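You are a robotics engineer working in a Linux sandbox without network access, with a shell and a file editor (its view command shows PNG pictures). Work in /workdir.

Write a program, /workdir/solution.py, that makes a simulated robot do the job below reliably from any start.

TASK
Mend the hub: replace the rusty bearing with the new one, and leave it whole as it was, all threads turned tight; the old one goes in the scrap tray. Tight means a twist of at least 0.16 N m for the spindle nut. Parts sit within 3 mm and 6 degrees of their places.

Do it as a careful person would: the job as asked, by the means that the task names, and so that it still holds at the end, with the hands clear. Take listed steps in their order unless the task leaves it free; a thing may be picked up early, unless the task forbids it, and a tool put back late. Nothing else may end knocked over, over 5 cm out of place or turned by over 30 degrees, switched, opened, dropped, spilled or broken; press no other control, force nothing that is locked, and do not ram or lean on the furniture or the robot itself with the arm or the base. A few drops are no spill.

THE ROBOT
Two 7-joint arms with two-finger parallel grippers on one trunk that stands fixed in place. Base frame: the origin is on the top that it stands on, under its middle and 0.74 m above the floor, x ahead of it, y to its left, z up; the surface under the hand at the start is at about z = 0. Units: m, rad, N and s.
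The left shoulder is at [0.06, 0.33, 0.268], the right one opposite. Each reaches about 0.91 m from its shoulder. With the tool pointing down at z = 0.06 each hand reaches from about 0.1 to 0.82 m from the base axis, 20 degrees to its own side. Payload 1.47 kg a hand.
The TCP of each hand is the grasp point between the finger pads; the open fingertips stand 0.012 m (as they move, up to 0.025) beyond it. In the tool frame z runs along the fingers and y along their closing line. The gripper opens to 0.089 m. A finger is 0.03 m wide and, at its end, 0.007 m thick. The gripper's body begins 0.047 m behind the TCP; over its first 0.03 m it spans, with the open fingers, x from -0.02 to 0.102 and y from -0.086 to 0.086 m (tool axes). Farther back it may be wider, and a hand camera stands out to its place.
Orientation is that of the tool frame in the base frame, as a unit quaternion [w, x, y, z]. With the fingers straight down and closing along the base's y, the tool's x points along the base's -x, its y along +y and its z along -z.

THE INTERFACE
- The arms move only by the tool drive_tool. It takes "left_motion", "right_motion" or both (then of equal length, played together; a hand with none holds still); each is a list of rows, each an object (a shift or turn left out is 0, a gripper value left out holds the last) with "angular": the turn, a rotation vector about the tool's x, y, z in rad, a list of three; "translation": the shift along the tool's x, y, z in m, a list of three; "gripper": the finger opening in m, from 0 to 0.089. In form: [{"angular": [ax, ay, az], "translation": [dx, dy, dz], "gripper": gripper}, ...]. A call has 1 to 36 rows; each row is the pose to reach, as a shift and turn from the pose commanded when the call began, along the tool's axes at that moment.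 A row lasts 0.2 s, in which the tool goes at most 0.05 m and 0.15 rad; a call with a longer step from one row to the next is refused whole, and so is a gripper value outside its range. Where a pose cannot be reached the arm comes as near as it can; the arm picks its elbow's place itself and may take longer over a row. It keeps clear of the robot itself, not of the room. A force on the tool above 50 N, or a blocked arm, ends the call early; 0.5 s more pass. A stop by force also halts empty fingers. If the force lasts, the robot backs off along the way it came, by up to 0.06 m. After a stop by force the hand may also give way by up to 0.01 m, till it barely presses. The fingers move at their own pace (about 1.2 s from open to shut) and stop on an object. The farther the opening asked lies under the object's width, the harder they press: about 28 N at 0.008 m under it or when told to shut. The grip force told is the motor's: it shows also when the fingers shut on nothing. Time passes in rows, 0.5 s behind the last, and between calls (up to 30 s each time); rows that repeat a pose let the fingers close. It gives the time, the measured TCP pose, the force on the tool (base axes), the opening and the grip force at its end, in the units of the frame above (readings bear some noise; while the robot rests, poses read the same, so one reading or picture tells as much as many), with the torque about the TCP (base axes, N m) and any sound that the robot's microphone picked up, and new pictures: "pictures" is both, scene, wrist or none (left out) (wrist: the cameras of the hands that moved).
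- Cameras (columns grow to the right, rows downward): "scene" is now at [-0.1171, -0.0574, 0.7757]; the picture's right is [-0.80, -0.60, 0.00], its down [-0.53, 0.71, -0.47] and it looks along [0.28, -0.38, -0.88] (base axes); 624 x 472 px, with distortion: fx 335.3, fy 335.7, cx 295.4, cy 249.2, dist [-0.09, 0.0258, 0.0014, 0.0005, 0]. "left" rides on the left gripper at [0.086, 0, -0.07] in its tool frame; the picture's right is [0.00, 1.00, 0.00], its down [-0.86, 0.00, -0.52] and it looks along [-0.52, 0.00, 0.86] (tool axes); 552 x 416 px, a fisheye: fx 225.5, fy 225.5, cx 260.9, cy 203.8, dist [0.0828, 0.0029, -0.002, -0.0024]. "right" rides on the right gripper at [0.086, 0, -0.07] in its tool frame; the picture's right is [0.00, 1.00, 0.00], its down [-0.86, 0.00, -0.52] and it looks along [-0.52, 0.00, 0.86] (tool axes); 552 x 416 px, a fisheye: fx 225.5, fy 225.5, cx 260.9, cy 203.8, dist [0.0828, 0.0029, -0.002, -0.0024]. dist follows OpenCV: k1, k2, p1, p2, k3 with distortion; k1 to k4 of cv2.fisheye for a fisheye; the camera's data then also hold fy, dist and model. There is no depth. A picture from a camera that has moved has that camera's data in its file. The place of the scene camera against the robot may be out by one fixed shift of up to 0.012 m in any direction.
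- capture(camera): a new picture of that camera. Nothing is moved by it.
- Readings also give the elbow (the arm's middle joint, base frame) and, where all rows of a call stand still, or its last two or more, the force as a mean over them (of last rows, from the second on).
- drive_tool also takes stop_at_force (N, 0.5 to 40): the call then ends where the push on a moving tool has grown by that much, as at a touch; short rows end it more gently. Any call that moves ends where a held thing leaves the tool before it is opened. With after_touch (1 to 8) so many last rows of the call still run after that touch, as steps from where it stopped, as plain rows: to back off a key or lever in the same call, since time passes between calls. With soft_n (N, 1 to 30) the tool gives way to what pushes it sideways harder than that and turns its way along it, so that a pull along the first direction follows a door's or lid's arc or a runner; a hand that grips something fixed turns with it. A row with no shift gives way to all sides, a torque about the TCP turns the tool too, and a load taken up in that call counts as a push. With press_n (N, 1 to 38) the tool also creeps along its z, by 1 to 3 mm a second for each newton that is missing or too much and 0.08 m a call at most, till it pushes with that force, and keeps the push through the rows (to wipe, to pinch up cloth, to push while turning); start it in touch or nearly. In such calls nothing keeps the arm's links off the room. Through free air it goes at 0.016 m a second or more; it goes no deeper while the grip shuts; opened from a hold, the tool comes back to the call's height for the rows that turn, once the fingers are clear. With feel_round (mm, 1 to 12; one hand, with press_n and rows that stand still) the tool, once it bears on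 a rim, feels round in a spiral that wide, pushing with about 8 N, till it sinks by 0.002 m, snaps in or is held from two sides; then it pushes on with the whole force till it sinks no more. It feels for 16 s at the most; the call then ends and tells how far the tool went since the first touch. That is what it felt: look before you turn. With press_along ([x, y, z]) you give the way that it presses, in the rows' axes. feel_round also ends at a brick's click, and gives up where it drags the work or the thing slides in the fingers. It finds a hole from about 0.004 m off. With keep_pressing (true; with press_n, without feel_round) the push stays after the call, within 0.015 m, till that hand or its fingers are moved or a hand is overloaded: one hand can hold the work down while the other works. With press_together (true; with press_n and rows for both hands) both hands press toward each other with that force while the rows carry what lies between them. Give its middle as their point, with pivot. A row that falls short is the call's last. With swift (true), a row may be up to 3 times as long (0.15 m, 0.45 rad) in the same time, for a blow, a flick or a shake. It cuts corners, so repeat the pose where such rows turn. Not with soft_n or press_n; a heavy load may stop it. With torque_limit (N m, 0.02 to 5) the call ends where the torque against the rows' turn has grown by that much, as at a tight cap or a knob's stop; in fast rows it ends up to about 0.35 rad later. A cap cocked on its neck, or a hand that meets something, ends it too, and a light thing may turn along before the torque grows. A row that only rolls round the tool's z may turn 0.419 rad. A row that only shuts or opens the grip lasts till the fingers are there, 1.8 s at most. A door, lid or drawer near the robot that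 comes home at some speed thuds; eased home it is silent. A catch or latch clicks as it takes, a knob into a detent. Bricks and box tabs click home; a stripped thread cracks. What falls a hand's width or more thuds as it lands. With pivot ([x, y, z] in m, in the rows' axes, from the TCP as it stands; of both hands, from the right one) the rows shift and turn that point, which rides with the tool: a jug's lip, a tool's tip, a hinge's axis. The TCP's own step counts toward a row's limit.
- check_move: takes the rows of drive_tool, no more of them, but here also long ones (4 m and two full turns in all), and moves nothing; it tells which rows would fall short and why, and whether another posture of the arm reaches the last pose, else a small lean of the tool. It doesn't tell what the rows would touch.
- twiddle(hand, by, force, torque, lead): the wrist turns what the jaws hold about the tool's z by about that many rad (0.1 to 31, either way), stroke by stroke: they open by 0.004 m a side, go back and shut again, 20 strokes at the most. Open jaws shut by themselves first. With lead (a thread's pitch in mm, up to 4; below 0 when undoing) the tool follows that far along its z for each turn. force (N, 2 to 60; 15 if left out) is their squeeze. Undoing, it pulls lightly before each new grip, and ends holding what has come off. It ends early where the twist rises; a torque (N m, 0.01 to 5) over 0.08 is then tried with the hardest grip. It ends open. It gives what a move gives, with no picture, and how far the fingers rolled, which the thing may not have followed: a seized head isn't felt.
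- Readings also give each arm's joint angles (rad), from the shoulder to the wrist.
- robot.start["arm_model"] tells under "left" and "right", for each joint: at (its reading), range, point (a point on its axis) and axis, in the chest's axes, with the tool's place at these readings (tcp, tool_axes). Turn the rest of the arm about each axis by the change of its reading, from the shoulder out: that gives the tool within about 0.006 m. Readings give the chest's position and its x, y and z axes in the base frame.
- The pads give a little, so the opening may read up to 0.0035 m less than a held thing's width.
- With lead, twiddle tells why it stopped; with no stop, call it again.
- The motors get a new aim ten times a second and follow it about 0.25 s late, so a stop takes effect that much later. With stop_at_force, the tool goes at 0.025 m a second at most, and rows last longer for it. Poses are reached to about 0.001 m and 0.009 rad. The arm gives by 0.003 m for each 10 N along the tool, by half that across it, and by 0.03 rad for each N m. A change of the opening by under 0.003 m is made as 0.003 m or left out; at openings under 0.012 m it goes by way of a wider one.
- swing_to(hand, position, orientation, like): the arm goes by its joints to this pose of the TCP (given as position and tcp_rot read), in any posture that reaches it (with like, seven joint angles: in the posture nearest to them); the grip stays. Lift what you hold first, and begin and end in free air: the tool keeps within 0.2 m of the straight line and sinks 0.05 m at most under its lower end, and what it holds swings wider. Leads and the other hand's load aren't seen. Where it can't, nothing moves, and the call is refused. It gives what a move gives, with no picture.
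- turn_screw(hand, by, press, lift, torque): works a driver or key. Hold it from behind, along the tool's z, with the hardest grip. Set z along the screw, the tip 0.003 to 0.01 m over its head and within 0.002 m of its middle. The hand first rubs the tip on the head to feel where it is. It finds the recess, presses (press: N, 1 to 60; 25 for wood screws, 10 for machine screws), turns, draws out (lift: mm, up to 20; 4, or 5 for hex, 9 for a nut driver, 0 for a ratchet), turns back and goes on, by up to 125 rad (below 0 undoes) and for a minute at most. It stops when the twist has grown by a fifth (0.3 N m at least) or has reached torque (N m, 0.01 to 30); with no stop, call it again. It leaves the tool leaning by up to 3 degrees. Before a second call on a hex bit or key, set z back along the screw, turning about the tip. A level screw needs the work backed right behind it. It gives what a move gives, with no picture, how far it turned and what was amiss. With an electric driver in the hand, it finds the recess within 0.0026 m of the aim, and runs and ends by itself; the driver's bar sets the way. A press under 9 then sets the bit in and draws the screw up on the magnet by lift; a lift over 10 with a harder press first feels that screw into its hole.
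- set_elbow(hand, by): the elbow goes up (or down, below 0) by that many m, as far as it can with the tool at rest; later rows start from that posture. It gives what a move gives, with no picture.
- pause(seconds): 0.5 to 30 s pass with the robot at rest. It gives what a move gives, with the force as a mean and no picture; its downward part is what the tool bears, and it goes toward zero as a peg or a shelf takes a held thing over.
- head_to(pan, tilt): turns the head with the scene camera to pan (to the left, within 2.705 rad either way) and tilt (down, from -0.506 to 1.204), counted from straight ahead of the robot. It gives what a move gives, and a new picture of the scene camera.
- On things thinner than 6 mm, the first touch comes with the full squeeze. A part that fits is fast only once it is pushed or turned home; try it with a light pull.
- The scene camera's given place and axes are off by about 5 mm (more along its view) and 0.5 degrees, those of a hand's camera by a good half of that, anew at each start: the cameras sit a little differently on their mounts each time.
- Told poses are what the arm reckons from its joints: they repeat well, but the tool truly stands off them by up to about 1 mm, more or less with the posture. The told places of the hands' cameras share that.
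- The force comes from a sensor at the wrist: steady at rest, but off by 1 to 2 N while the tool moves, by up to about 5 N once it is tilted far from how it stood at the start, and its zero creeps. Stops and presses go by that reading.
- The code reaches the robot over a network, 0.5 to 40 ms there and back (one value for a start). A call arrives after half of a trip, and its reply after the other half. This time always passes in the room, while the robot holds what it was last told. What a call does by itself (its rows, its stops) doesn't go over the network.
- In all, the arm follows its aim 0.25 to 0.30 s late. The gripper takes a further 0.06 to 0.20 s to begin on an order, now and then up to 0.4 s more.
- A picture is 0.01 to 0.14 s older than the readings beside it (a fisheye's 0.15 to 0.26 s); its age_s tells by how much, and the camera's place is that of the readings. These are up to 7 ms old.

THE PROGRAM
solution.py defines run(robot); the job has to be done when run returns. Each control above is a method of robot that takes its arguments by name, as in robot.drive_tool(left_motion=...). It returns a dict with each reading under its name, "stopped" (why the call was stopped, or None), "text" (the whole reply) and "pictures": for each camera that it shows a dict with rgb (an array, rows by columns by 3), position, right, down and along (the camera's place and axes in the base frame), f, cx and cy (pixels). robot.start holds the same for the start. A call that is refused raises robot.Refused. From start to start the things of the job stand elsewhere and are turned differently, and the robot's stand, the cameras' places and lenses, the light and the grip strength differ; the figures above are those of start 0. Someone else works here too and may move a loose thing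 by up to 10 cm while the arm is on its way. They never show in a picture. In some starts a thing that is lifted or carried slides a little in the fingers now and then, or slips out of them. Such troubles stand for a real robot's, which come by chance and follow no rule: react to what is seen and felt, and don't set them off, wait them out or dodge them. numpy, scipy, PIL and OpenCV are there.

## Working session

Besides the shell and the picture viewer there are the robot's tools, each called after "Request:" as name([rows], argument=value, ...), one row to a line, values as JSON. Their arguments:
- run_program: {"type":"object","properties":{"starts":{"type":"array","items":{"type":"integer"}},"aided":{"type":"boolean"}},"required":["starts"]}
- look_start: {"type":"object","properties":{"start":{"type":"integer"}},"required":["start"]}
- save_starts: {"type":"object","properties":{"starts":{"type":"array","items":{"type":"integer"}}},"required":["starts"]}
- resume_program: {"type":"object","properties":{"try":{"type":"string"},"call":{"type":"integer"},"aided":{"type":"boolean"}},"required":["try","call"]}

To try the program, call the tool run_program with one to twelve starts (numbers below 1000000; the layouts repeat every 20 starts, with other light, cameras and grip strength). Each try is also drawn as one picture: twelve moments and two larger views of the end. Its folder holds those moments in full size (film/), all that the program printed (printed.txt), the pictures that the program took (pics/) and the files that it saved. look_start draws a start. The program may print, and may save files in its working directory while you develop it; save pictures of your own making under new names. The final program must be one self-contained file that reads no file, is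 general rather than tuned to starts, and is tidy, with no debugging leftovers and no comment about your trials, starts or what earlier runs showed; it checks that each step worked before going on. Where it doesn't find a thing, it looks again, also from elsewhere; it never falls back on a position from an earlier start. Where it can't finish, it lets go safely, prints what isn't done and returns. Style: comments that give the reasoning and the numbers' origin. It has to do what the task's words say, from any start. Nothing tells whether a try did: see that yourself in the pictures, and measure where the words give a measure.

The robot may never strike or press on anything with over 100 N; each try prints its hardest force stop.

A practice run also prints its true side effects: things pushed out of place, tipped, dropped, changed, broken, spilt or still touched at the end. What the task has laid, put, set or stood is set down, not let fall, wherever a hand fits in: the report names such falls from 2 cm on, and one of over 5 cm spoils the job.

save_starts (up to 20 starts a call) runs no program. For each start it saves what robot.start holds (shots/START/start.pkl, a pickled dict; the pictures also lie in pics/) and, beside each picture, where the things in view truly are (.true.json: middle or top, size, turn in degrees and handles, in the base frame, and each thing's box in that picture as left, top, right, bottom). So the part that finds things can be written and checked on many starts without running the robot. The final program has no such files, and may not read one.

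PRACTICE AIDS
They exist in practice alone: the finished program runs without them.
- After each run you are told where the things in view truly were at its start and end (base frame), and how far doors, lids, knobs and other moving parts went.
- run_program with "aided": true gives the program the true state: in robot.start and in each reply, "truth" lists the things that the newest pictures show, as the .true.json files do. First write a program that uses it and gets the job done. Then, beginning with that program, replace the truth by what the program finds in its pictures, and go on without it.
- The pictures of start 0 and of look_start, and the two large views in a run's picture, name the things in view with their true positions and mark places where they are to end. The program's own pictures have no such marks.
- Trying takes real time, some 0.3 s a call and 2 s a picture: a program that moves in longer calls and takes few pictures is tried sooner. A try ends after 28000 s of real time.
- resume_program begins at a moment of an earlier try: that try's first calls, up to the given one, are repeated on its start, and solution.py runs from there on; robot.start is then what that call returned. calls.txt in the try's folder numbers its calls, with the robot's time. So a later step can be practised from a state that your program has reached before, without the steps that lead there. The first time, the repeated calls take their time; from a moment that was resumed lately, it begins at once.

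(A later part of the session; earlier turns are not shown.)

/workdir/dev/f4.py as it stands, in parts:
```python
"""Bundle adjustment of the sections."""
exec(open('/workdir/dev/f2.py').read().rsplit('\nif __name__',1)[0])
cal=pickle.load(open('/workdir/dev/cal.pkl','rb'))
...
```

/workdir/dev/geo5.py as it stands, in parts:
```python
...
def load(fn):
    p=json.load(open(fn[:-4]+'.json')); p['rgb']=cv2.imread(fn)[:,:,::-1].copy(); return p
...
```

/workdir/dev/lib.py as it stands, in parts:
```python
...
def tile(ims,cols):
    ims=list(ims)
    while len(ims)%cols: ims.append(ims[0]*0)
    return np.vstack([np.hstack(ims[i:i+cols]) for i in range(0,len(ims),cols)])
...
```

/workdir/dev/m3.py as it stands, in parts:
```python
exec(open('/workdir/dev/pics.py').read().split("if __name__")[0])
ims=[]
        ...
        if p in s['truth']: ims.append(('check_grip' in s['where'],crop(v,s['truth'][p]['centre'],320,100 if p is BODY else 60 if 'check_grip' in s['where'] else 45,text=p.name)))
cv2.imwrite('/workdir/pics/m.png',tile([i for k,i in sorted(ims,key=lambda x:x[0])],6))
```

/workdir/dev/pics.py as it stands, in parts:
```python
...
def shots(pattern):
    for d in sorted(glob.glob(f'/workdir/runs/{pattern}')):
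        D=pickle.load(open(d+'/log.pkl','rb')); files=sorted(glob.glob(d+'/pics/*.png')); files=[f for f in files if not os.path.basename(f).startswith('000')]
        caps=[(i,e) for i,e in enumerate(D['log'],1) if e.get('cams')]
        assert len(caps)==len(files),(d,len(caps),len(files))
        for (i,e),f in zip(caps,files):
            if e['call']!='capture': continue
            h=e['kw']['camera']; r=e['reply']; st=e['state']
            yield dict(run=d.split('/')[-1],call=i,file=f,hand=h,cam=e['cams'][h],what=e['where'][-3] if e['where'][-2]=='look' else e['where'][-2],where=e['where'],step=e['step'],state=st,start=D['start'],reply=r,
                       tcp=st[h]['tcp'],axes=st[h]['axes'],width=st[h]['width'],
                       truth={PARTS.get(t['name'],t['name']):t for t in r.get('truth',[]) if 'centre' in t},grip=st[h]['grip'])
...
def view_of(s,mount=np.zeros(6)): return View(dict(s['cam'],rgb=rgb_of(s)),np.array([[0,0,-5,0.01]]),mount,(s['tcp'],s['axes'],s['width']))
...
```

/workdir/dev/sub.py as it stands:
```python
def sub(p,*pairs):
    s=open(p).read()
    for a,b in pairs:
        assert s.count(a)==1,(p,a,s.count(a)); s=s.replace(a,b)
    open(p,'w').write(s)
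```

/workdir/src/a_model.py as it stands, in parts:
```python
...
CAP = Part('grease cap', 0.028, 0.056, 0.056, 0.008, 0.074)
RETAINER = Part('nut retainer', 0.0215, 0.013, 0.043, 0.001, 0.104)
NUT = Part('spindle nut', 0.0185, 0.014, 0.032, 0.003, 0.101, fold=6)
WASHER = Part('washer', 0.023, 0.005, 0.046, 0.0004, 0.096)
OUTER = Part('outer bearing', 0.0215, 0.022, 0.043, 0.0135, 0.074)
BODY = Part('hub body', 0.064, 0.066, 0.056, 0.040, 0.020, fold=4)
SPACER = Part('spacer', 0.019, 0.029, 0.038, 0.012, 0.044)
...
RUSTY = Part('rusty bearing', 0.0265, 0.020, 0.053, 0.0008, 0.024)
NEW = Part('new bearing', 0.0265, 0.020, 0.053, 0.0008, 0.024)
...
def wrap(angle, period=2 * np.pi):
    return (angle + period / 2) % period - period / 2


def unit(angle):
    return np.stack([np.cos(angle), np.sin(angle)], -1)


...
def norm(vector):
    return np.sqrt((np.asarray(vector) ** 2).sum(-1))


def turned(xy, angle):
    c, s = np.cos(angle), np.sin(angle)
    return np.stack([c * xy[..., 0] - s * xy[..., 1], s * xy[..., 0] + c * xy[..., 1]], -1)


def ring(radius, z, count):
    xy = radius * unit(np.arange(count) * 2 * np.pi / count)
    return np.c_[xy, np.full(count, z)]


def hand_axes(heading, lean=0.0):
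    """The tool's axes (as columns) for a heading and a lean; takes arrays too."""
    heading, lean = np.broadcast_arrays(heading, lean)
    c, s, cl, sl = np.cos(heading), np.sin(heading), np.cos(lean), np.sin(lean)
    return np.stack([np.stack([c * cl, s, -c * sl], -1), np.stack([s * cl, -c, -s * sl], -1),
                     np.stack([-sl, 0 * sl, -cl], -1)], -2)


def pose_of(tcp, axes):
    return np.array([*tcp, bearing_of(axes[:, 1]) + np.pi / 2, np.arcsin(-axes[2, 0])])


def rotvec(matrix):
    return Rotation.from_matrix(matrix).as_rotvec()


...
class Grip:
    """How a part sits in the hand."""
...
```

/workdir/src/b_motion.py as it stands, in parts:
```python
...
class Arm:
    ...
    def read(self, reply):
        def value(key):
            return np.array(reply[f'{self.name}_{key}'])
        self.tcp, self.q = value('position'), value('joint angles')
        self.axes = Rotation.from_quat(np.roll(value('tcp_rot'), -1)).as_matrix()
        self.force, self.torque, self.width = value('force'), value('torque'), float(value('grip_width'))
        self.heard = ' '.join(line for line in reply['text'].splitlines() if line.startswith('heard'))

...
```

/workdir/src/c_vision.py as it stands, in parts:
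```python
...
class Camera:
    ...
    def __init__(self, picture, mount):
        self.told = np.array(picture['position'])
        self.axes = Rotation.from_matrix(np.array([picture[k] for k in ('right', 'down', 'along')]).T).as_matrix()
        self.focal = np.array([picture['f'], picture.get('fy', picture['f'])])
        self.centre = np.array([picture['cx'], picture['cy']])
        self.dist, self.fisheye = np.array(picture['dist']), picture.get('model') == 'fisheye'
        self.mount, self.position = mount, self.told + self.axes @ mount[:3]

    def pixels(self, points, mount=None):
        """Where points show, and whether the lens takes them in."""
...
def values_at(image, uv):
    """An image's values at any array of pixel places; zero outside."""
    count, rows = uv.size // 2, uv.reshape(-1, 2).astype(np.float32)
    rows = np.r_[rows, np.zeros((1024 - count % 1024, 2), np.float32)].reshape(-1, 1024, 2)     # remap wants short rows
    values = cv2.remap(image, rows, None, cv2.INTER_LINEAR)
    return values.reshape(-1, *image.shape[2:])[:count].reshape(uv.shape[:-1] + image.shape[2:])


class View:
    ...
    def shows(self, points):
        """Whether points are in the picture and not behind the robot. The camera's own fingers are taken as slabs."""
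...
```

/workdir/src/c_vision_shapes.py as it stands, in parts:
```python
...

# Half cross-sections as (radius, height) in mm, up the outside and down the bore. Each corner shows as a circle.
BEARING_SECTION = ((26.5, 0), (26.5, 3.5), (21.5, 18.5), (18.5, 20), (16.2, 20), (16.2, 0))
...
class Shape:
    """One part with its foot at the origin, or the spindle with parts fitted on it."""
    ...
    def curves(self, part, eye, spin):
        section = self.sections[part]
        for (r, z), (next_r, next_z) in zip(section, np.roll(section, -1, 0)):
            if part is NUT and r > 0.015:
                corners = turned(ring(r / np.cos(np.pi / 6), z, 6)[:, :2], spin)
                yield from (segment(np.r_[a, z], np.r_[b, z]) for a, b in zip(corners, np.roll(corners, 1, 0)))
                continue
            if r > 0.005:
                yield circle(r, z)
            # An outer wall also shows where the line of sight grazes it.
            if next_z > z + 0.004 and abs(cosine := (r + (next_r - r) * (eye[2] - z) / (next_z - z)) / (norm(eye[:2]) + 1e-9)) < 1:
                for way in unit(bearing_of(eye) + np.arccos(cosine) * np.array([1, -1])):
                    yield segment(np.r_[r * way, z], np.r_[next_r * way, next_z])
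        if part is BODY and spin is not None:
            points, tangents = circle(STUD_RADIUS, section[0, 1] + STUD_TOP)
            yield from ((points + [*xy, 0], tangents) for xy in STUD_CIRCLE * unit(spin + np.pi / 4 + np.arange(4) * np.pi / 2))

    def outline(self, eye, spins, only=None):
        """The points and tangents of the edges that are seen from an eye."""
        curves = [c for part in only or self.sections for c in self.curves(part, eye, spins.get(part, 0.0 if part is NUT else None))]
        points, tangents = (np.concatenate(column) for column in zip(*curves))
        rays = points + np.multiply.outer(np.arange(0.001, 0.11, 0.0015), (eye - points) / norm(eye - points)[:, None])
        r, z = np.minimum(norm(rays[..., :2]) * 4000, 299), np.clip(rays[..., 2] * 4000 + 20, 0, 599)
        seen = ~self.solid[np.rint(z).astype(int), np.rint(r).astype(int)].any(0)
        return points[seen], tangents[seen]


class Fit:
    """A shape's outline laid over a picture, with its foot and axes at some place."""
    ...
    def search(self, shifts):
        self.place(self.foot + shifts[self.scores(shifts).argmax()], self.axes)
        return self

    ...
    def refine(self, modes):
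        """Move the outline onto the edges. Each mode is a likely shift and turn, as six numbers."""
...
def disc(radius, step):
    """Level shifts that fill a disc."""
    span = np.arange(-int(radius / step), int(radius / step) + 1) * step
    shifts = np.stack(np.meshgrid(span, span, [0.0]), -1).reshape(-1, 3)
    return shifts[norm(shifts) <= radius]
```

```bash
cd /workdir && cat > /tmp/e.py <<'E'
import re
p='/workdir/src/c_vision_shapes.py'; s=open(p).read()
a=s.index('# Half cross-sections'); b=s.index('FAINT =')
s=s[:a]+'''# Half cross-sections as (radius, height) in mm, up the outside and down the bore, measured in close pictures.
# Each corner shows as a circle; corners that a picture cannot tell apart are merged.
BEARING_SECTION = ((25.8, 0), (26.5, 2.5), (21.6, 19.4), (16.3, 20), (17.2, 0))
SECTIONS = {
    CAP: ((27.8, 0), (28, 49.8), (25.8, 53.3), (0, 56), (0, 50), (25.5, 48), (25.5, 0)),
    RETAINER: ((21.1, 0), (21.1, 13), (11.9, 13), (19.6, 0)),
    NUT: ((15.7, 0), (15.8, 14), (11.5, 14), (11.9, 0)),
    WASHER: ((22.2, 0), (22.5, 4.8), (13.1, 5), (13.7, 0)),
    OUTER: ((17.7, 0), (21.4, 11), (21.4, 22), (13.2, 22), (13.7, 0)),
    BODY: ((32.5, 0), (63.6, 20.3), (33, 21), (27.9, 24.5), (27.9, 53.5), (24.5, 54), (24, 66), (21.8, 66), (22, 0)),
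    SPACER: ((18.4, 0), (18.5, 29), (12.8, 29), (13.5, 0)),
    RUSTY: BEARING_SECTION,
    NEW: BEARING_SECTION,
}
SPINDLE_SECTION = ((16, 24), (16.2, 44.3), (12.4, 44.5), (12.4, 96), (11, 110.5), (9.5, 112.6), (0, 112.6), (0, 24))
STUD_CIRCLE, STUD_RADIUS, STUD_TOP = 0.0506, 0.0049, 0.0438
'''+s[b:]
open(p,'w').write(s)
E
python3 /tmp/e.py; python3 dev/f4.py | tail -16; cat > dev/m4.py <<'E'
exec(open('/workdir/dev/pics.py').read().split("if __name__")[0])
ims=[]
for s in shots(sys.argv[1]):
    if sys.argv[2] in s['where'] and (len(sys.argv)<4 or sys.argv[3] in s['step']):
        im=cv2.imread(s['file']); im=cv2.resize(im,(414,312)); cv2.putText(im,s['run'][4:]+' l%.2f'%pose_of(s['tcp'],s['axes'])[4],(2,12),0,0.42,(0,255,255),1); ims.append(im)
cv2.imwrite('/workdir/pics/m.png',tile(ims[:12],4))
E
python3 dev/m4.py '028_*' locate_tray
```

```text
5 {'hub': 0.643, 'held': 0.719, 'loose': 0.629}
6 {'hub': 0.639, 'held': 0.702, 'loose': 0.615}
grease cap (27.7,-0.1)[0.22] (27.9,48.9)[0.34] (25.9,53.2)[0.50] (0.0,56.0) (0.0,50.0) (25.5,48.0) (25.5,-0.0)
nut retainer (21.0,0.0)[0.38] (21.2,13.0)[0.40] (12.0,13.1)[0.54] (19.8,0.0)[0.52]
spindle nut (15.6,0.1)[0.37] (15.9,14.2)[0.42] (11.6,14.3)[0.40] (12.1,0.0)[0.51]
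washer (22.0,0.1)[0.33] (22.6,4.4)[0.39] (13.2,4.9)[0.45] (13.9,-0.0)[0.33]
outer bearing (18.0,0.0)[0.29] (21.5,9.3)[0.30] (21.4,21.9)[0.40] (13.2,21.9)[0.36] (14.0,0.0)[0.20]
hub body (32.5,-0.0) (63.7,20.7)[0.51] (33.2,21.7)[0.26] (27.9,24.7)[0.44] (27.9,53.5)[0.30] (24.6,53.9)[0.39] (22.4,65.5)[0.27] (21.9,65.9)[0.44] (20.4,-0.0)[0.05]
spacer (18.3,0.2)[0.43] (18.5,28.9)[0.37] (12.8,29.0)[0.47] (13.7,0.0)[0.27]
new bearing (25.8,0.4)[0.34] (26.4,1.1)[0.33] (21.7,19.8)[0.24] (16.0,20.0)[0.33] (17.6,0.0)[0.34]
None (16.0,24.0) (16.4,44.3)[0.36] (12.4,44.6)[0.23] (12.4,96.1)[0.35] (10.6,111.3)[0.25] (9.5,112.9)[0.47] (0.0,112.6) (0.0,24.0)
studs [50.8  4.9 44. ]
mounts mean [-0.  -0.1 -0.3 -0.4  0.9  1.7 -0.   3.1  1.7] sd [0.1 0.1 0.3 1.6 1.1 2.4 3.6 2.3 2.4]
hub 143 [-0. -0. -0.] [0.14 0.15 0.06]
loose 74 [-0.06 -0.22  0.  ] [0.76 0.9  0.18]
held 124 [-0.1  -0.05  0.12] [0.57 0.68 0.43]
```

View /workdir/pics/m.png

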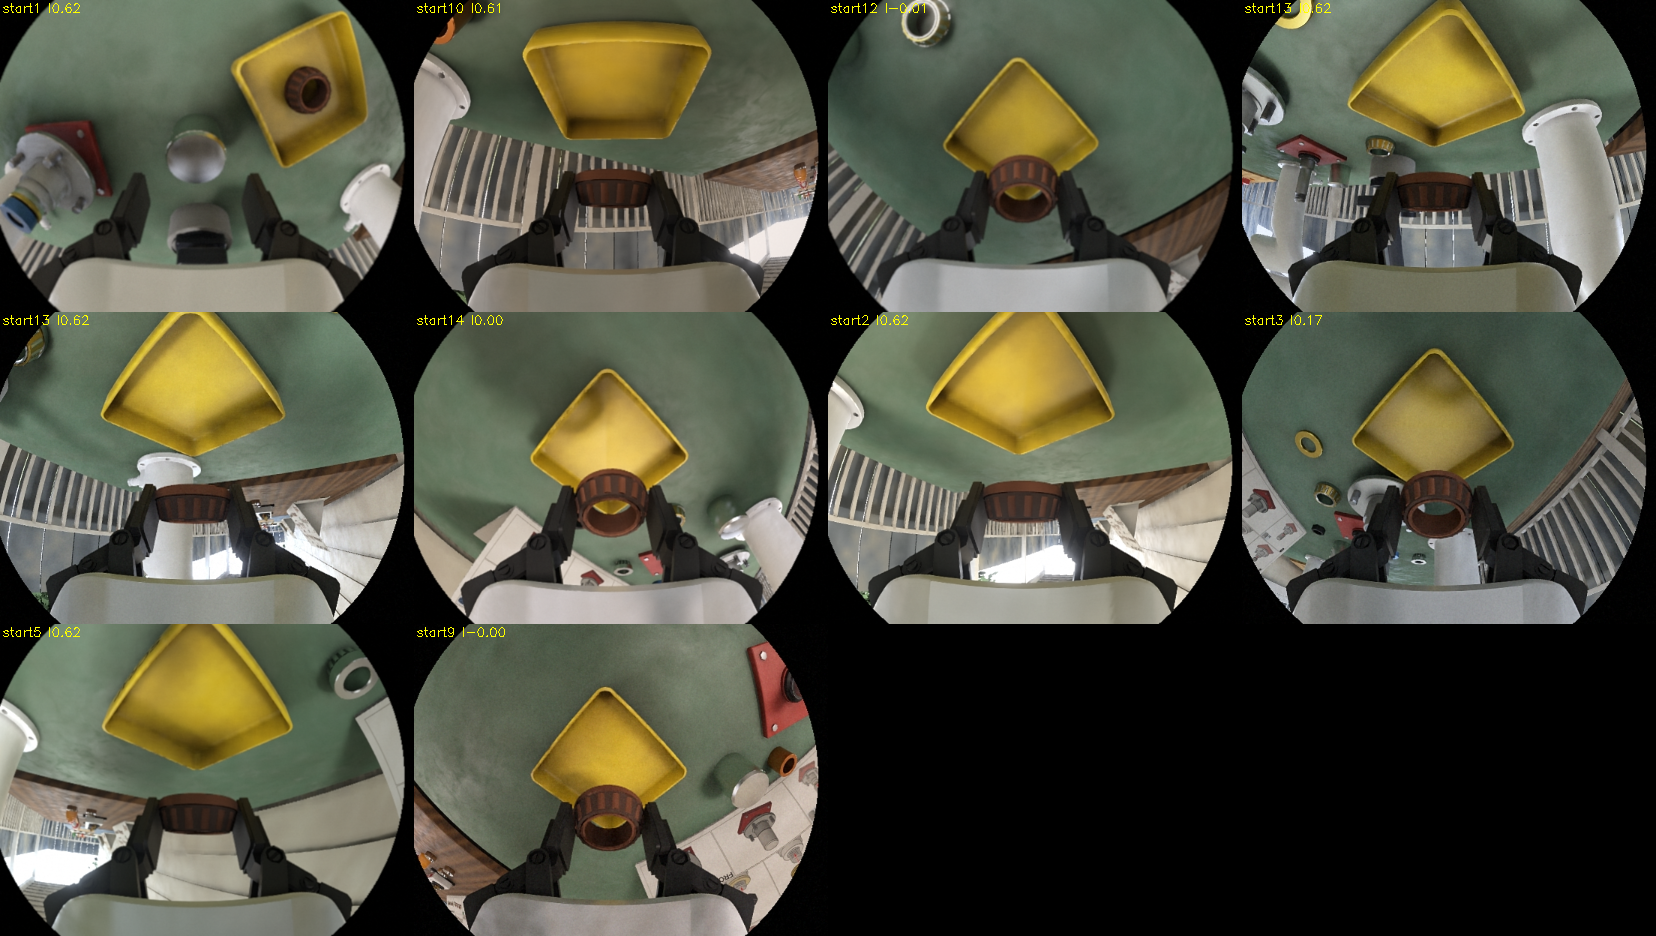

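```bash
cd /workdir && ls runs/028_start1/pics/*.png | xargs -n1 basename | tr '\n' ' '; python3 dev/pics.py 028_start1 | tr '|' '\n' | awk '{print $1,$2}' | tr '\n' ' '; ls runs/028_start1/pics | head -20 | tr '\n' ' '
```

```text
000_left.png 000_right.png 000_scene.png 001_scene.png 002_scene.png 003_scene.png 004_scene.png 005_scene.png 010_right.png 015_right.png 017_right.png 031_right.png 033_right.png 041_right.png 053_right.png 057_right.png 065_right.png 1004_right.png 1017_right.png 1032_right.png 1034_right.png 1041_right.png 1072_right.png 1074_right.png 1082_right.png 1087_right.png 1089_right.png 1096_right.png 1217_right.png 1219_right.png 1228_right.png 1235_right.png 1253_right.png 1255_right.png 1262_right.png 1277_right.png 196_right.png 198_right.png 205_right.png 211_right.png 214_right.png 220_right.png 237_right.png 239_right.png 248_right.png 255_right.png 260_right.png 269_right.png 276_right.png 280_right.png 286_right.png 297_right.png 299_right.png 305_right.png 308_right.png 316_right.png 323_right.png 325_right.png 332_right.png 354_right.png 360_right.png 370_right.png 388_right.png 401_right.png 431_right.png 460_right.png 476_right.png 491_right.png 515_right.png 551_right.png 589_right.png 613_right.png 645_right.png 680_right.png 707_right.png 736_right.png 768_right.png 795_right.png 812_right.png 824_right.png 855_right.png 887_right.png 925_right.png 952_right.png 977_right.png 9 010_right.png 13 015_right.png 15 017_right.png 26 031_right.png 28 033_right.png 34 041_right.png 44 053_right.png 47 057_right.png 53 065_right.png 165 004_right.png 167 017_right.png 173 032_right.png 179 034_right.png 181 041_right.png 187 072_right.png 203 074_right.png 205 082_right.png 213 087_right.png 219 089_right.png 224 096_right.png 233 217_right.png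 239 219_right.png 242 228_right.png 248 235_right.png 258 253_right.png 260 255_right.png 266 262_right.png 268 277_right.png 276 196_right.png 282 198_right.png 284 205_right.png 291 211_right.png 312 214_right.png 317 220_right.png 327 237_right.png 344 239_right.png 356 248_right.png 384 255_right.png 412 260_right.png 427 269_right.png 441 276_right.png 464 280_right.png 498 286_right.png 535 297_right.png 558 299_right.png 589 305_right.png 623 308_right.png 649 316_right.png 677 323_right.png 708 325_right.png 735 332_right.png 751 354_right.png 763 360_right.png 793 370_right.png 824 388_right.png 861 401_right.png 888 431_right.png 912 460_right.png 939 476_right.png 951 491_right.png 966 515_right.png 968 551_right.png 975 589_right.png 1005 613_right.png 1007 645_right.png 1015 680_right.png 1020 707_right.png 1022 736_right.png 1029 768_right.png 1148 795_right.png 1150 812_right.png 1159 824_right.png 1165 855_right.png 1183 887_right.png 1185 925_right.png 1192 952_right.png 1207 977_right.png   000_left.json 000_left.png 000_right.json 000_right.png 000_scene.json 000_scene.png 001_scene.json 001_scene.png 002_scene.json 002_scene.png 003_scene.json 003_scene.png 004_scene.json 004_scene.png 005_scene.json 005_scene.png 010_right.json 010_right.png 015_right.json 015_right.png 
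```

```bash
cd /workdir && cat > /tmp/e.py <<'E'
exec(open('/workdir/dev/sub.py').read())
sub('/workdir/dev/pics.py',("files=sorted(glob.glob(d+'/pics/*.png'));","files=sorted(glob.glob(d+'/pics/*.png'),key=lambda f:int(os.path.basename(f).split('_')[0]));"))
E
python3 /tmp/e.py; cat > dev/mv.py <<'E'
"""Did things move by themselves? Also the survey's errors."""
exec(open('/workdir/dev/pics.py').read().split("if __name__")[0])
for d in sorted(glob.glob(f'/workdir/runs/{sys.argv[1]}')):
    D=pickle.load(open(d+'/log.pkl','rb')); last={}; out=[]; first={}
    for i,e in enumerate(D['log'],1):
        for t in e.get('reply',{}).get('truth') or []:
            if 'centre' not in t: continue
            n=t['name']; c=np.array(t['centre']); first.setdefault(n,t)
            if n in last and n in ('scrap tray','new bearing') and norm(c-last[n][0])>0.003 and c[2]<0.02 and last[n][0][2]<0.02: out.append((n,last[n][1],i,((c-last[n][0])*1000).round().tolist(),e['step']))
            last[n]=c,i
    b=D['log'][6]['state']['bench']; nb=list(b['loose'].values())[0]
    print(d[-8:],'hub',((b['hub']-first['alloy hub body']['centre'][:2])*1000).round(),round(np.degrees(wrap(b['plate']-np.radians(first['alloy hub body']['yaw']),np.pi/2))),'tray',((b['tray'][:2]-first['scrap tray']['centre'][:2])*1000).round(),round(np.degrees(wrap(b['tray'][2]-np.radians(first['scrap tray']['yaw']),np.pi/2))),'new',((nb-first['new bearing']['centre'][:2])*1000).round(),out)
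E
python3 dev/mv.py '028_*'; python3 dev/f2.py | cut -c1-90 | head -1; python3 dev/f4.py | tail -15
```

```text
8_start1 hub [ 3. -0.] 0 tray [ 4. -3.] -4 new [ 6. -3.] []
_start10 hub [-4.  0.] 5 tray [-3.  4.] -2 new [0. 0.] []
_start11 hub [-2. -0.] 0 tray [3. 1.] -6 new [1. 2.] []
_start12 hub [ 3. -2.] -5 tray [3. 1.] -1 new [-2. -2.] []
_start13 hub [-0.  3.] 0 tray [8. 3.] 4 new [14.  6.] []
_start14 hub [ 4. -5.] 5 tray [-2. -1.] -1 new [-4.  2.] []
8_start2 hub [5. 2.] 0 tray [-1. -1.] 4 new [3. 0.] []
8_start3 hub [2. 7.] -10 tray [-4. -3.] 2 new [-2.  0.] []
8_start5 hub [ 3. -0.] 0 tray [ 0. -2.] 0 new [ 5. -7.] []
8_start6 hub [-5. -2.] 5 tray [-5. -0.] -1 new [ 2. -3.] []
8_start8 hub [  4. -10.] 5 tray [ 0. -5.] 1 new [3. 1.] []
8_start9 hub [ 3. -4.] 5 tray [-1.  1.] -2 new [ 4. -1.] []
028_start1 right 10 [-0.2 -1.   0.7] [-0.8  3.7  0.3] [ 0.31  0.15 -0.04] 0.69 | first onl
6 {'hub': 0.643, 'held': 0.665, 'loose': 0.613}
grease cap (27.7,-0.0)[0.23] (27.9,49.0)[0.35] (25.9,53.2)[0.51] (-0.0,56.0) (0.0,50.0) (25.5,48.0) (25.5,-0.0)
nut retainer (21.0,0.0)[0.42] (21.2,13.0)[0.44] (12.0,13.1)[0.58] (19.9,0.0)[0.54]
spindle nut (15.6,0.1)[0.39] (15.9,14.2)[0.45] (11.6,14.3)[0.42] (12.1,0.0)[0.53]
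washer (22.0,0.1)[0.35] (22.6,4.4)[0.42] (13.2,4.9)[0.48] (13.9,-0.0)[0.36]
outer bearing (17.7,0.0)[0.29] (21.3,9.3)[0.29] (21.5,21.9)[0.42] (13.3,21.9)[0.39] (13.9,0.0)[0.23]
hub body (32.5,-0.0) (63.7,20.7)[0.53] (33.1,21.7)[0.27] (28.0,24.9)[0.46] (27.9,53.7)[0.33] (24.6,54.0)[0.44] (22.8,65.5)[0.23] (21.8,66.0)[0.49] (20.6,-0.0)[0.04]
spacer (18.4,0.2)[0.48] (18.6,28.8)[0.43] (12.8,28.9)[0.51] (13.7,0.0)[0.28]
new bearing (25.9,0.4)[0.38] (26.5,1.2)[0.35] (21.7,19.9)[0.26] (16.0,20.0)[0.36] (17.6,0.0)[0.37]
None (16.0,24.0) (16.4,44.3)[0.37] (12.4,44.6)[0.25] (12.5,96.1)[0.36] (10.6,111.3)[0.25] (9.5,112.9)[0.48] (0.0,112.6) (0.0,24.0)
studs [50.8  4.9 44.1]
mounts mean [ 0.  -0.  -0.3 -0.5  0.9  1.6 -0.4  3.2  1.3] sd [0.1 0.1 0.2 1.6 1.2 2.4 3.7 2.4 3.2]
hub 143 [ 0. -0. -0.] [0.14 0.15 0.06]
loose 74 [-0.12 -0.3  -0.  ] [0.8  0.93 0.18]
held 124 [-0.07 -0.12  0.12] [0.57 0.71 0.28]
```

```bash
cd /workdir && cat > /tmp/e.py <<'E'
exec(open('/workdir/dev/sub.py').read())
sub('/workdir/src/c_vision_shapes.py',
("((25.8, 0), (26.5, 2.5), (21.6, 19.4), (16.3, 20), (17.2, 0))","((26, 0), (26.4, 3), (21.7, 19.8), (16.1, 20), (17.5, 0))"),
("((27.8, 0), (28, 49.8), (25.8, 53.3), (0, 56)","((27.8, 0), (27.9, 49.2), (25.9, 53.2), (0, 56)"),
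("((21.1, 0), (21.1, 13), (11.9, 13), (19.6, 0))","((21, 0), (21.2, 13), (12, 13), (19.8, 0))"),
("((15.7, 0), (15.8, 14), (11.5, 14), (11.9, 0))","((15.7, 0), (15.9, 14.2), (11.6, 14.2), (12.1, 0))"),
("((22.2, 0), (22.5, 4.8), (13.1, 5), (13.7, 0))","((22.1, 0), (22.6, 4.6), (13.2, 4.9), (13.9, 0))"),
("((17.7, 0), (21.4, 11), (21.4, 22), (13.2, 22), (13.7, 0))","((17.7, 0), (21.4, 10), (21.4, 22), (13.3, 22), (13.9, 0))"),
("((32.5, 0), (63.6, 20.3), (33, 21), (27.9, 24.5), (27.9, 53.5), (24.5, 54), (24, 66), (21.8, 66), (22, 0))","((32.5, 0), (63.7, 20.6), (33, 21.5), (28, 24.8), (28, 53.7), (24.6, 54), (24, 65.6), (21.8, 66), (27, 0))"),
("((18.4, 0), (18.5, 29), (12.8, 29), (13.5, 0))","((18.4, 0), (18.6, 28.9), (12.8, 28.9), (13.7, 0))"),
("((16, 24), (16.2, 44.3), (12.4, 44.5), (12.4, 96), (11, 110.5), (9.5, 112.6), (0, 112.6), (0, 24))","((16, 24), (16.3, 44.3), (12.4, 44.5), (12.4, 96), (11, 110.8), (9.5, 112.8), (0, 112.8), (0, 24))"),
("0.0506, 0.0049, 0.0438","0.0508, 0.0049, 0.044"),
("if part is NUT and r > 0.015:","if part is NUT and spin is not None and r > 0.015:"),
("spins.get(part, 0.0 if part is NUT else None))]","spins.get(part))]"),
)
sub('/workdir/src/c_vision.py',("self.centre = np.array([picture['cx'], picture['cy']])","self.centre = np.array([picture['cx'], picture['cy']]) - 0.5     # told from the corner of the first pixel"))
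E
python3 /tmp/e.py; python3 dev/f2.py > /dev/null; python3 dev/f4.py | tail -4; python3 dev/f2.py | cut -c1-160
cat > dev/f5.py <<'E'
"""In-hand and loose fits: accuracy and scores"""
exec(open('/workdir/dev/f2.py').read().rsplit('\nif __name__',1)[0])
cal=pickle.load(open('/workdir/dev/cal.pkl','rb')); R={}
for run,(hub,mount,hand) in cal.items():
    for s in shots(run):
        if s['hand']!=hand or not ('locate' in s['where'] or 'check_grip' in s['where']): continue
        p=RUSTY if s['step']=='scrap' else BYNAME[s['step'].split(' ',1)[1]]; t=s['truth'].get(p)
        if not t or t['tilt']>1: continue
        v=view_of(s,mount); foot=np.array(t['centre'])-[0,0,p.height/2]; sh=Shape([p])
        if 'locate' in s['where']:
            sp={p:np.radians(t['yaw']+30*(p is NUT))}
            f=Fit(v,sh,foot,spins=sp).search(disc(0.012,0.001)).refine(np.diag([.004,.004,.001,0,0,0])[:3])
            false=max(Fit(v,sh,foot+[*(0.035*unit(a)),0],spins=sp).search(disc(0.02,0.001)).score for a in np.arange(6)*np.pi/3)
            h=pose_of(s['tcp'],s['axes'])[3]
            R.setdefault(('loose',p.name),[]).append([*(turned((f.foot-foot)[:2],-h)*1000),(f.foot-foot)[2]*1000,0,f.score,false])
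        else:
            g=Grip(p,*s['grip'][2:]); A=s['axes']; ax=A@hand_axes(0,g.lean).T; x,y,z=A.T; o=np.zeros(3)
            nom=s['tcp']+A@g.foot
            f=Fit(v,sh,nom,ax,{p:0.0}).search(disc(0.012,0.0008)[:,:2]@[x,z]).refine([np.r_[x*.004,o],np.r_[y*.0005,o],np.r_[z*.004,o],np.r_[o,y*0.1]])
            false=max(Fit(v,sh,f.foot+0.012*unit(a)@[x,z],ax,{p:0.0}).search(disc(0.005,0.0008)[:,:2]@[x,z]).score for a in np.arange(6)*np.pi/3)
            R.setdefault(('held',p.name),[]).append([*((f.foot-foot)@A*1000),np.degrees(rotvec(f.axes@ax.T)@y),f.score,false])
np.set_printoptions(suppress=True,linewidth=200)
for k,r in sorted(R.items()):
    r=np.array(r); print(k,len(r),'mean',r[:,:4].mean(0).round(1),'sd',r[:,:4].std(0).round(1),'max',np.abs(r[:,:4]).max(0).round(1),'score %.2f..%.2f false %.2f..%.2f'%(r[:,4].min(),r[:,4].max(),r[:,5].min(),r[:,5].max()))
E
python3 dev/f5.py
```

```text
mounts mean [ 0.  -0.  -0.3 -0.5  0.9  1.7  2.1  1.4  0.9] sd [0.1 0.1 0.2 1.6 1.2 2.4 3.7 2.4 3.2]
hub 143 [ 0. -0. -0.] [0.14 0.15 0.06]
loose 74 [-0.11 -0.3  -0.01] [0.8  0.93 0.18]
held 124 [-0.05 -0.11  0.12] [0.57 0.7  0.31]
028_start1 right 10 [-0.2 -1.   0.4] [-0.9  3.2  0.1] [ 0.32  0.08 -0.08] 0.68 | first only [ 0.1 -0.3 -0.5] [ 0.4 -0.7  0.3] [-0.19 -0.14  0.04]
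028_start10 left 12 [1.2 1.4 0.1] [-2.4  1.7  2. ] [ 0.25 -0.02  0.02] 0.62 | first only [ 0.2  0.1 -0.1] [ 0.2 -0.  -0. ] [-0.02 -0.02  0.01]
028_start11 right 11 [-1.1  1.6  0.1] [ 1.  -0.6  0.5] [0.28 0.21 0.05] 0.56 | first only [ 0.1 -0.2 -0. ] [ 0.1 -0.  -0.2] [ 0.02 -0.08 -0.01]
028_start12 left 13 [0.7 1.1 0.5] [-2.2  0.6  3.7] [0.12 0.18 0.37] 0.61 | first only [ 0.   0.1 -0.4] [-0.2 -0.  -0.1] [ 0.07  0.04 -0.17]
028_start13 right 12 [-0.4 -0.9 -0.3] [ 1.2  0.3 -0.4] [-0.14  0.27 -0.01] 0.63 | first only [ 0.  -0.1  0.3] [ 0.7  0.2 -0.3] [ 0.02 -0.25 -0.  ]
028_start14 left 12 [-0.6 -0.3  0.2] [2.  1.1 1.1] [0.07 0.   0.29] 0.58 | first only [ 0.   0.  -0.2] [-0.4  0.1  0.1] [ 0.07  0.14 -0.24]
028_start2 left 12 [-0.2  0.7  0.1] [1.4 2.3 3.9] [-0.05 -0.28  0.1 ] 0.66 | first only [-0.   0.1 -0. ] [-0.4  0.1 -0.2] [ 0.09  0.14 -0.15]
028_start3 left 12 [-1.2 -0.1  0. ] [-2.7  1.7  6.8] [-0.01  0.19 -0.02] 0.60 | first only [-0.1  0.1  0.2] [ 0.5  0.2 -0.6] [ 0.03 -0.18 -0.03]
028_start5 right 12 [-0.3 -1.5  0. ] [-1.7  1.7  3.5] [ 0.43  0.1  -0.04] 0.60 | first only [ 0.  -0.4  0.1] [ 0.1 -0.1 -0.6] [-0.07  0.02  0.08]
028_start6 left 13 [-0.4  1.   0. ] [-1.7  2.  -0. ] [0.27 0.01 0.2 ] 0.59 | first only [-0.1  0.1 -0.1] [-0.1 -0.2 -0.2] [-0.01  0.03 -0.16]
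028_start8 left 12 [-0.  -0.6  0.1] [ 0.3 -0.4 -1.4] [-0.37  0.03  0.09] 0.56 | first only [-0.   0.1 -0.1] [-0.3  0.7  0.1] [ 0.25  0.09 -0.05]
028_start9 left 12 [ 0.3  0.  -0.1] [-0.1 -1.2 -1.5] [0.03 0.03 0.34] 0.63 | first only [-0.  -0.1  0.1] [-0.3  0.4 -0.3] [ 0.17  0.06 -0.29]
('held', 'grease cap') 17 mean [-1.2 -0.   0.2 -0.3] sd [0.9 0.7 0.8 0.5] max [3.1 1.7 2.8 1.1] score 0.49..0.60 false 0.34..0.43
('held', 'hub body') 38 mean [ 0.2  0.4 -0.4  0.5] sd [0.7 0.9 0.4 0.5] max [1.7 2.2 1.1 1.9] score 0.49..0.64 false 0.27..0.33
('held', 'new bearing') 9 mean [-1.9  0.1  0.3  1.7] sd [2.6 0.5 4.  0.7] max [9.  0.9 8.6 2.4] score 0.38..0.47 false 0.36..0.46
('held', 'nut retainer') 22 mean [-1.   0.3  0.5 -0.4] sd [0.8 0.8 0.5 0.9] max [2.7 1.7 1.5 2.6] score 0.49..0.69 false 0.39..0.51
('held', 'outer bearing') 11 mean [-2.6  0.2  1.6 -1.2] sd [1.  0.6 0.8 0.9] max [4.2 1.4 3.  2.5] score 0.43..0.64 false 0.37..0.47
('held', 'rusty bearing') 8 mean [ 0.4 -0.  -0.7  0.4] sd [2.8 0.4 2.2 1.4] max [4.6 0.7 3.2 2.5] score 0.37..0.52 false 0.38..0.45
('held', 'spacer') 20 mean [-0.9 -0.   0.3 -0.7] sd [0.8 0.8 0.5 0.2] max [2.6 1.8 1.1 1.1] score 0.59..0.73 false 0.44..0.57
('held', 'spindle nut') 19 mean [-1.4 -0.1  0.6 -0.7] sd [1.  0.8 0.6 0.5] max [3.6 1.4 1.9 1.8] score 0.52..0.62 false 0.38..0.50
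('held', 'washer') 18 mean [-1.7  0.1  0.9 -1.1] sd [1.4 0.6 1.  0.8] max [3.5 1.3 3.  2.5] score 0.54..0.71 false 0.46..0.58
('loose', 'grease cap') 6 mean [-0.3 -0.3  0.6  0. ] sd [0.5 1.2 0.2 0. ] max [1.2 1.8 0.8 0. ] score 0.42..0.56 false 0.20..0.23
('loose', 'hub body') 12 mean [-0.4 -0.7  0.4  0. ] sd [0.7 0.6 0.3 0. ] max [2.1 1.7 0.7 0. ] score 0.55..0.65 false 0.18..0.23
('loose', 'new bearing') 11 mean [-1.  -0.5 -0.1  0. ] sd [1.4 1.  0.2 0. ] max [4.2 2.  0.4 0. ] score 0.42..0.58 false 0.26..0.37
('loose', 'nut retainer') 6 mean [-0.6  0.2 -0.1  0. ] sd [0.8 1.2 0.1 0. ] max [2.  1.8 0.3 0. ] score 0.67..0.80 false 0.13..0.19
('loose', 'outer bearing') 9 mean [-0.3  0.2 -0.1  0. ] sd [0.8 0.8 0.2 0. ] max [1.7 1.6 0.3 0. ] score 0.46..0.66 false 0.19..0.28
('loose', 'rusty bearing') 5 mean [-0.3 -0.4  0.2  0. ] sd [1.4 1.6 0.1 0. ] max [2.2 2.5 0.3 0. ] score 0.63..0.66 false 0.23..0.27
('loose', 'spacer') 10 mean [ 0.5  0.1 -0.2  0. ] sd [1.1 1.3 0.3 0. ] max [2.3 2.  0.6 0. ] score 0.63..0.72 false 0.23..0.44
('loose', 'spindle nut') 6 mean [ 0.  -0.5 -0.1  0. ] sd [0.9 0.8 0.2 0. ] max [1.3 1.6 0.3 0. ] score 0.56..0.66 false 0.14..0.21
('loose', 'washer') 9 mean [-0.9 -0.4 -0.2  0. ] sd [0.8 0.9 0.2 0. ] max [1.9 1.9 0.6 0. ] score 0.69..0.82 false 0.13..0.22
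```

```bash
cd /workdir && grep -h "in hand\|Trying\|Giving\|off " -c runs/028_start*/printed.txt | tr '\n' ' '; for i in 6 9 14 8 11 12 13; do echo "== $i"; grep "in hand\|Trying\|Giving\|off " runs/028_start$i/printed.txt | cut -c1-110 | uniq | head -14; done; cat dev/slip.py
```

```text
17 11 5 9 10 5 2 1 6 5 9 10 == 6
Trying again: the rusty bearing slipped from the fingers.
  in hand rusty bearing [-8.  -0.7 -7.3] tilt 10
Trying again: the left arm cannot swing: it found no way there; nothing moved.
Giving up: the left arm cannot swing: it found no way there; nothing moved. Not done: put the rusty bearing in
== 9
  in hand grease cap [-1.5  0.5  0.3] tilt 1
  in hand outer bearing [-2.2  0.   1.7] tilt 9
  in hand hub body [-0.8  0.5 10.4] tilt 0
Trying again: the hub body slipped from the fingers.
  off new bearing [-4.  1.] tilt 0
Trying again: the hub body slipped from the fingers.
Trying again: the outer bearing slipped from the fingers.
Trying again: the jaws closed to 0.0308 m, which is not the outer bearing.
Giving up: the jaws closed to 0.0308 m, which is not the outer bearing. Not done: fit the outer bearing; fit t
== 14
  in hand washer [2.2 0.7 0.7] tilt 1
  in hand outer bearing [-1.6  0.4  2.6] tilt 10
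  off new bearing [ 4. -2.] tilt 0
  in hand hub body [1.1 0.7 3.4] tilt 0
Trying again: the washer slipped from the fingers.
== 8
Trying again: the left arm fell short of its aim.
  in hand spindle nut [-1.4  0.3 -0.8] tilt 0
  in hand outer bearing [-1.5  0.1  1.7] tilt 1
Trying again: the left arm cannot swing: it found no way there; nothing moved.
Giving up: the left arm cannot swing: it found no way there; nothing moved. Not done: put the rusty bearing in
== 11
  in hand grease cap [-0.5  1.1  1.1] tilt 1
Trying again: the jaws closed to 0.0344 m, which is not the washer.
Trying again: the jaws closed to 0.0340 m, which is not the washer.
Giving up: the jaws closed to 0.0340 m, which is not the washer. Not done: take off the washer; take off the o
== 12
  in hand grease cap [-1.1 -0.   1.3] tilt 1
Trying again: the spindle nut slipped from the fingers.
  in hand spindle nut [ 0.4  0.2 -2.1] tilt 0
  in hand outer bearing [-3.  -0.   2.5] tilt 9
  in hand outer bearing [ 1.7 -0.6 -1.7] tilt 0
Trying again: the left arm cannot swing: it found no way there; nothing moved.
Giving up: the left arm cannot swing: it found no way there; nothing moved. Not done: fit the washer; fit the 
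== 13
  in hand washer [0.3 0.7 1.5] tilt 0
  in hand outer bearing [-0.8  0.8  3.5] tilt 2
  in hand hub body [-0.7 -0.   1.7] tilt 1
  off new bearing [-14.  -6.] tilt 0
Trying again: the right hand has no room at [ 0.097 -0.036].
  in hand spacer [ 1.6  0.2 -0.6] tilt 0
Trying again: the right arm cannot swing: it found no way there; nothing moved.
Giving up: the right arm cannot swing: it found no way there; nothing moved. Not done: fit the spindle nut; fi
import pickle,glob,sys,numpy as np
for d in sorted(glob.glob(f'/workdir/runs/{sys.argv[1]}*')):
    L=pickle.load(open(d+'/log.pkl','rb'))['log']
    for i,e in enumerate(L,1):
        if 'recover' in e['where'] and 'recover' not in L[i-2]['where']:
            p=L[i-2]; r=p.get('reply')
            if r and p['call']!='capture' and 'out of reach' not in r['text'] and 'close' not in p['where']:
                h=p['kw'].get('hand') or ('left' if 'left_motion' in p['kw'] else 'right'); g=p['state'][h]['grip']
                if not g or (r[h+'_grip_width']>0.048 and 'left the' not in (r['stopped'] or '')): continue
                nxt=[x for x in L[i-1:] if x['call']=='capture'][:1]
                th=[(t['centre'],t['tilt']) for x in nxt for t in x['reply'].get('truth',[]) if all(w in t['name'] for w in g[1].split())]
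                print(d[-7:],i-1,e['step'],p['where'][2:5],'from',np.round(p['state'][h]['tcp'],3),'at',r[h+'_position'],r[h+'_grip_width'],(r['stopped'] or '')[:50],[l for l in r['text'].split('\n') if l.startswith('heard')],th)
```

```bash
cd /workdir && cat > dev/f6.py <<'E'
exec(open('/workdir/dev/f2.py').read().rsplit('\nif __name__',1)[0])
cal=pickle.load(open('/workdir/dev/cal.pkl','rb')); R={}
FACE={CAP:.02,RETAINER:.0165,NUT:.014,WASHER:.018,OUTER:.0175,BODY:.023,SPACER:.0157,RUSTY:.0185,NEW:.0185}
for run,(hub,mount,hand) in cal.items():
    for s in shots(run):
        if s['hand']!=hand or not ('locate' in s['where'] or 'check_top' in s['where']): continue
        p=(RUSTY if s['step']=='scrap' else BYNAME[s['step'].split(' ',1)[1]]); t=s['truth'].get(p)
        if not t or t['tilt']>1: continue
        v=view_of(s,mount); foot=np.array(t['centre'])-[0,0,p.height/2]; loose='locate' in s['where']
        if loose: f=Fit(v,Shape([p]),foot,spins={p:np.radians(t['yaw']+30*(p is NUT))}).search(disc(0.005,0.001)).refine(np.diag([.004,.004,.001,0,0,0])[:3]); foot=f.foot
        else: foot=np.r_[hub[:2],p.seat]
        P=foot+ring(FACE[p],p.height,24); P=P[v.shows(P)]; uv=v.camera.pixels(P)[0]
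        r,g,b=np.log(values_at(v.rgb,uv)+4).T
        R.setdefault((p.name,loose),[]).append([*values_at(v.hues,uv).mean(0),np.median(0.85*(g-r)+0.5*(g-b)),np.median(0.5*(r-g)+0.85*(g-b)),np.median(g)])
np.set_printoptions(suppress=True,linewidth=200)
for k,r in sorted(R.items()):
    r=np.array(r); print('%-26s'%str(k),len(r),'min',r.min(0).round(2),'max',r.max(0).round(2))
E
python3 dev/f6.py
```

```text
('grease cap', False)      18 min [ 0.    0.    0.    0.   -0.02 -0.03  4.52] max [0.   0.   0.   0.   0.05 0.16 5.08]
('grease cap', True)       6 min [ 0.    0.    0.    0.   -0.02 -0.01  4.63] max [0.   0.   0.   0.   0.04 0.14 5.18]
('hub body', False)        20 min [ 0.    0.    0.    0.   -0.03  0.02  4.44] max [0.   0.   0.   0.   0.04 0.12 5.32]
('hub body', True)         12 min [ 0.    0.    0.    0.   -0.01 -0.01  4.52] max [0.05 0.   0.   0.   0.05 0.08 5.22]
('new bearing', False)     9 min [0.   0.   0.   0.   0.   0.15 3.98] max [0.09 0.27 0.   0.   0.12 0.28 4.59]
('new bearing', True)      11 min [0.   0.   0.   0.   0.01 0.09 4.01] max [0.02 0.12 0.   0.   0.08 0.27 4.98]
('nut retainer', False)    18 min [ 0.    0.    0.    0.83  0.14 -0.6   3.81] max [ 0.    0.    0.    1.    0.22 -0.36  5.22]
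('nut retainer', True)     6 min [ 0.    0.    0.    0.84  0.15 -0.47  4.29] max [ 0.    0.    0.    1.    0.19 -0.34  5.21]
('outer bearing', False)   19 min [ 0.    0.    0.    0.   -0.02  0.02  4.25] max [0.   0.   0.   0.   0.05 0.14 5.47]
('outer bearing', True)    9 min [ 0.    0.    0.    0.   -0.02 -0.01  4.67] max [0.   0.   0.   0.   0.04 0.11 5.54]
('rusty bearing', False)   11 min [ 0.    0.    0.21  0.   -0.24  0.3   3.53] max [ 0.11  0.    0.36  0.   -0.15  0.47  4.05]
('rusty bearing', True)    5 min [ 0.    0.    0.12  0.   -0.24  0.44  3.91] max [ 0.    0.    0.41  0.   -0.2   0.53  4.45]
('spacer', False)          20 min [ 0.    0.    0.    0.   -0.13  0.35  3.99] max [0.   0.   0.06 0.   0.02 0.91 4.98]
('spacer', True)           10 min [ 0.    0.    0.    0.   -0.1   0.12  4.01] max [0.07 0.   0.02 0.   0.08 1.   5.55]
('spindle nut', False)     19 min [ 0.    0.    0.    0.   -0.05 -0.06  3.3 ] max [0.03 0.   0.   0.01 0.03 0.11 4.72]
('spindle nut', True)      6 min [ 0.    0.    0.    0.   -0.05  0.01  3.64] max [0.   0.   0.   0.   0.03 0.07 4.85]
('washer', False)          22 min [0.   0.21 0.   0.   0.12 0.22 4.46] max [0.07 0.84 0.   0.   0.29 0.82 5.5 ]
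('washer', True)           9 min [ 0.    0.    0.    0.    0.04 -0.01  4.96] max [0.08 1.   0.   0.   0.25 0.77 5.55]
```

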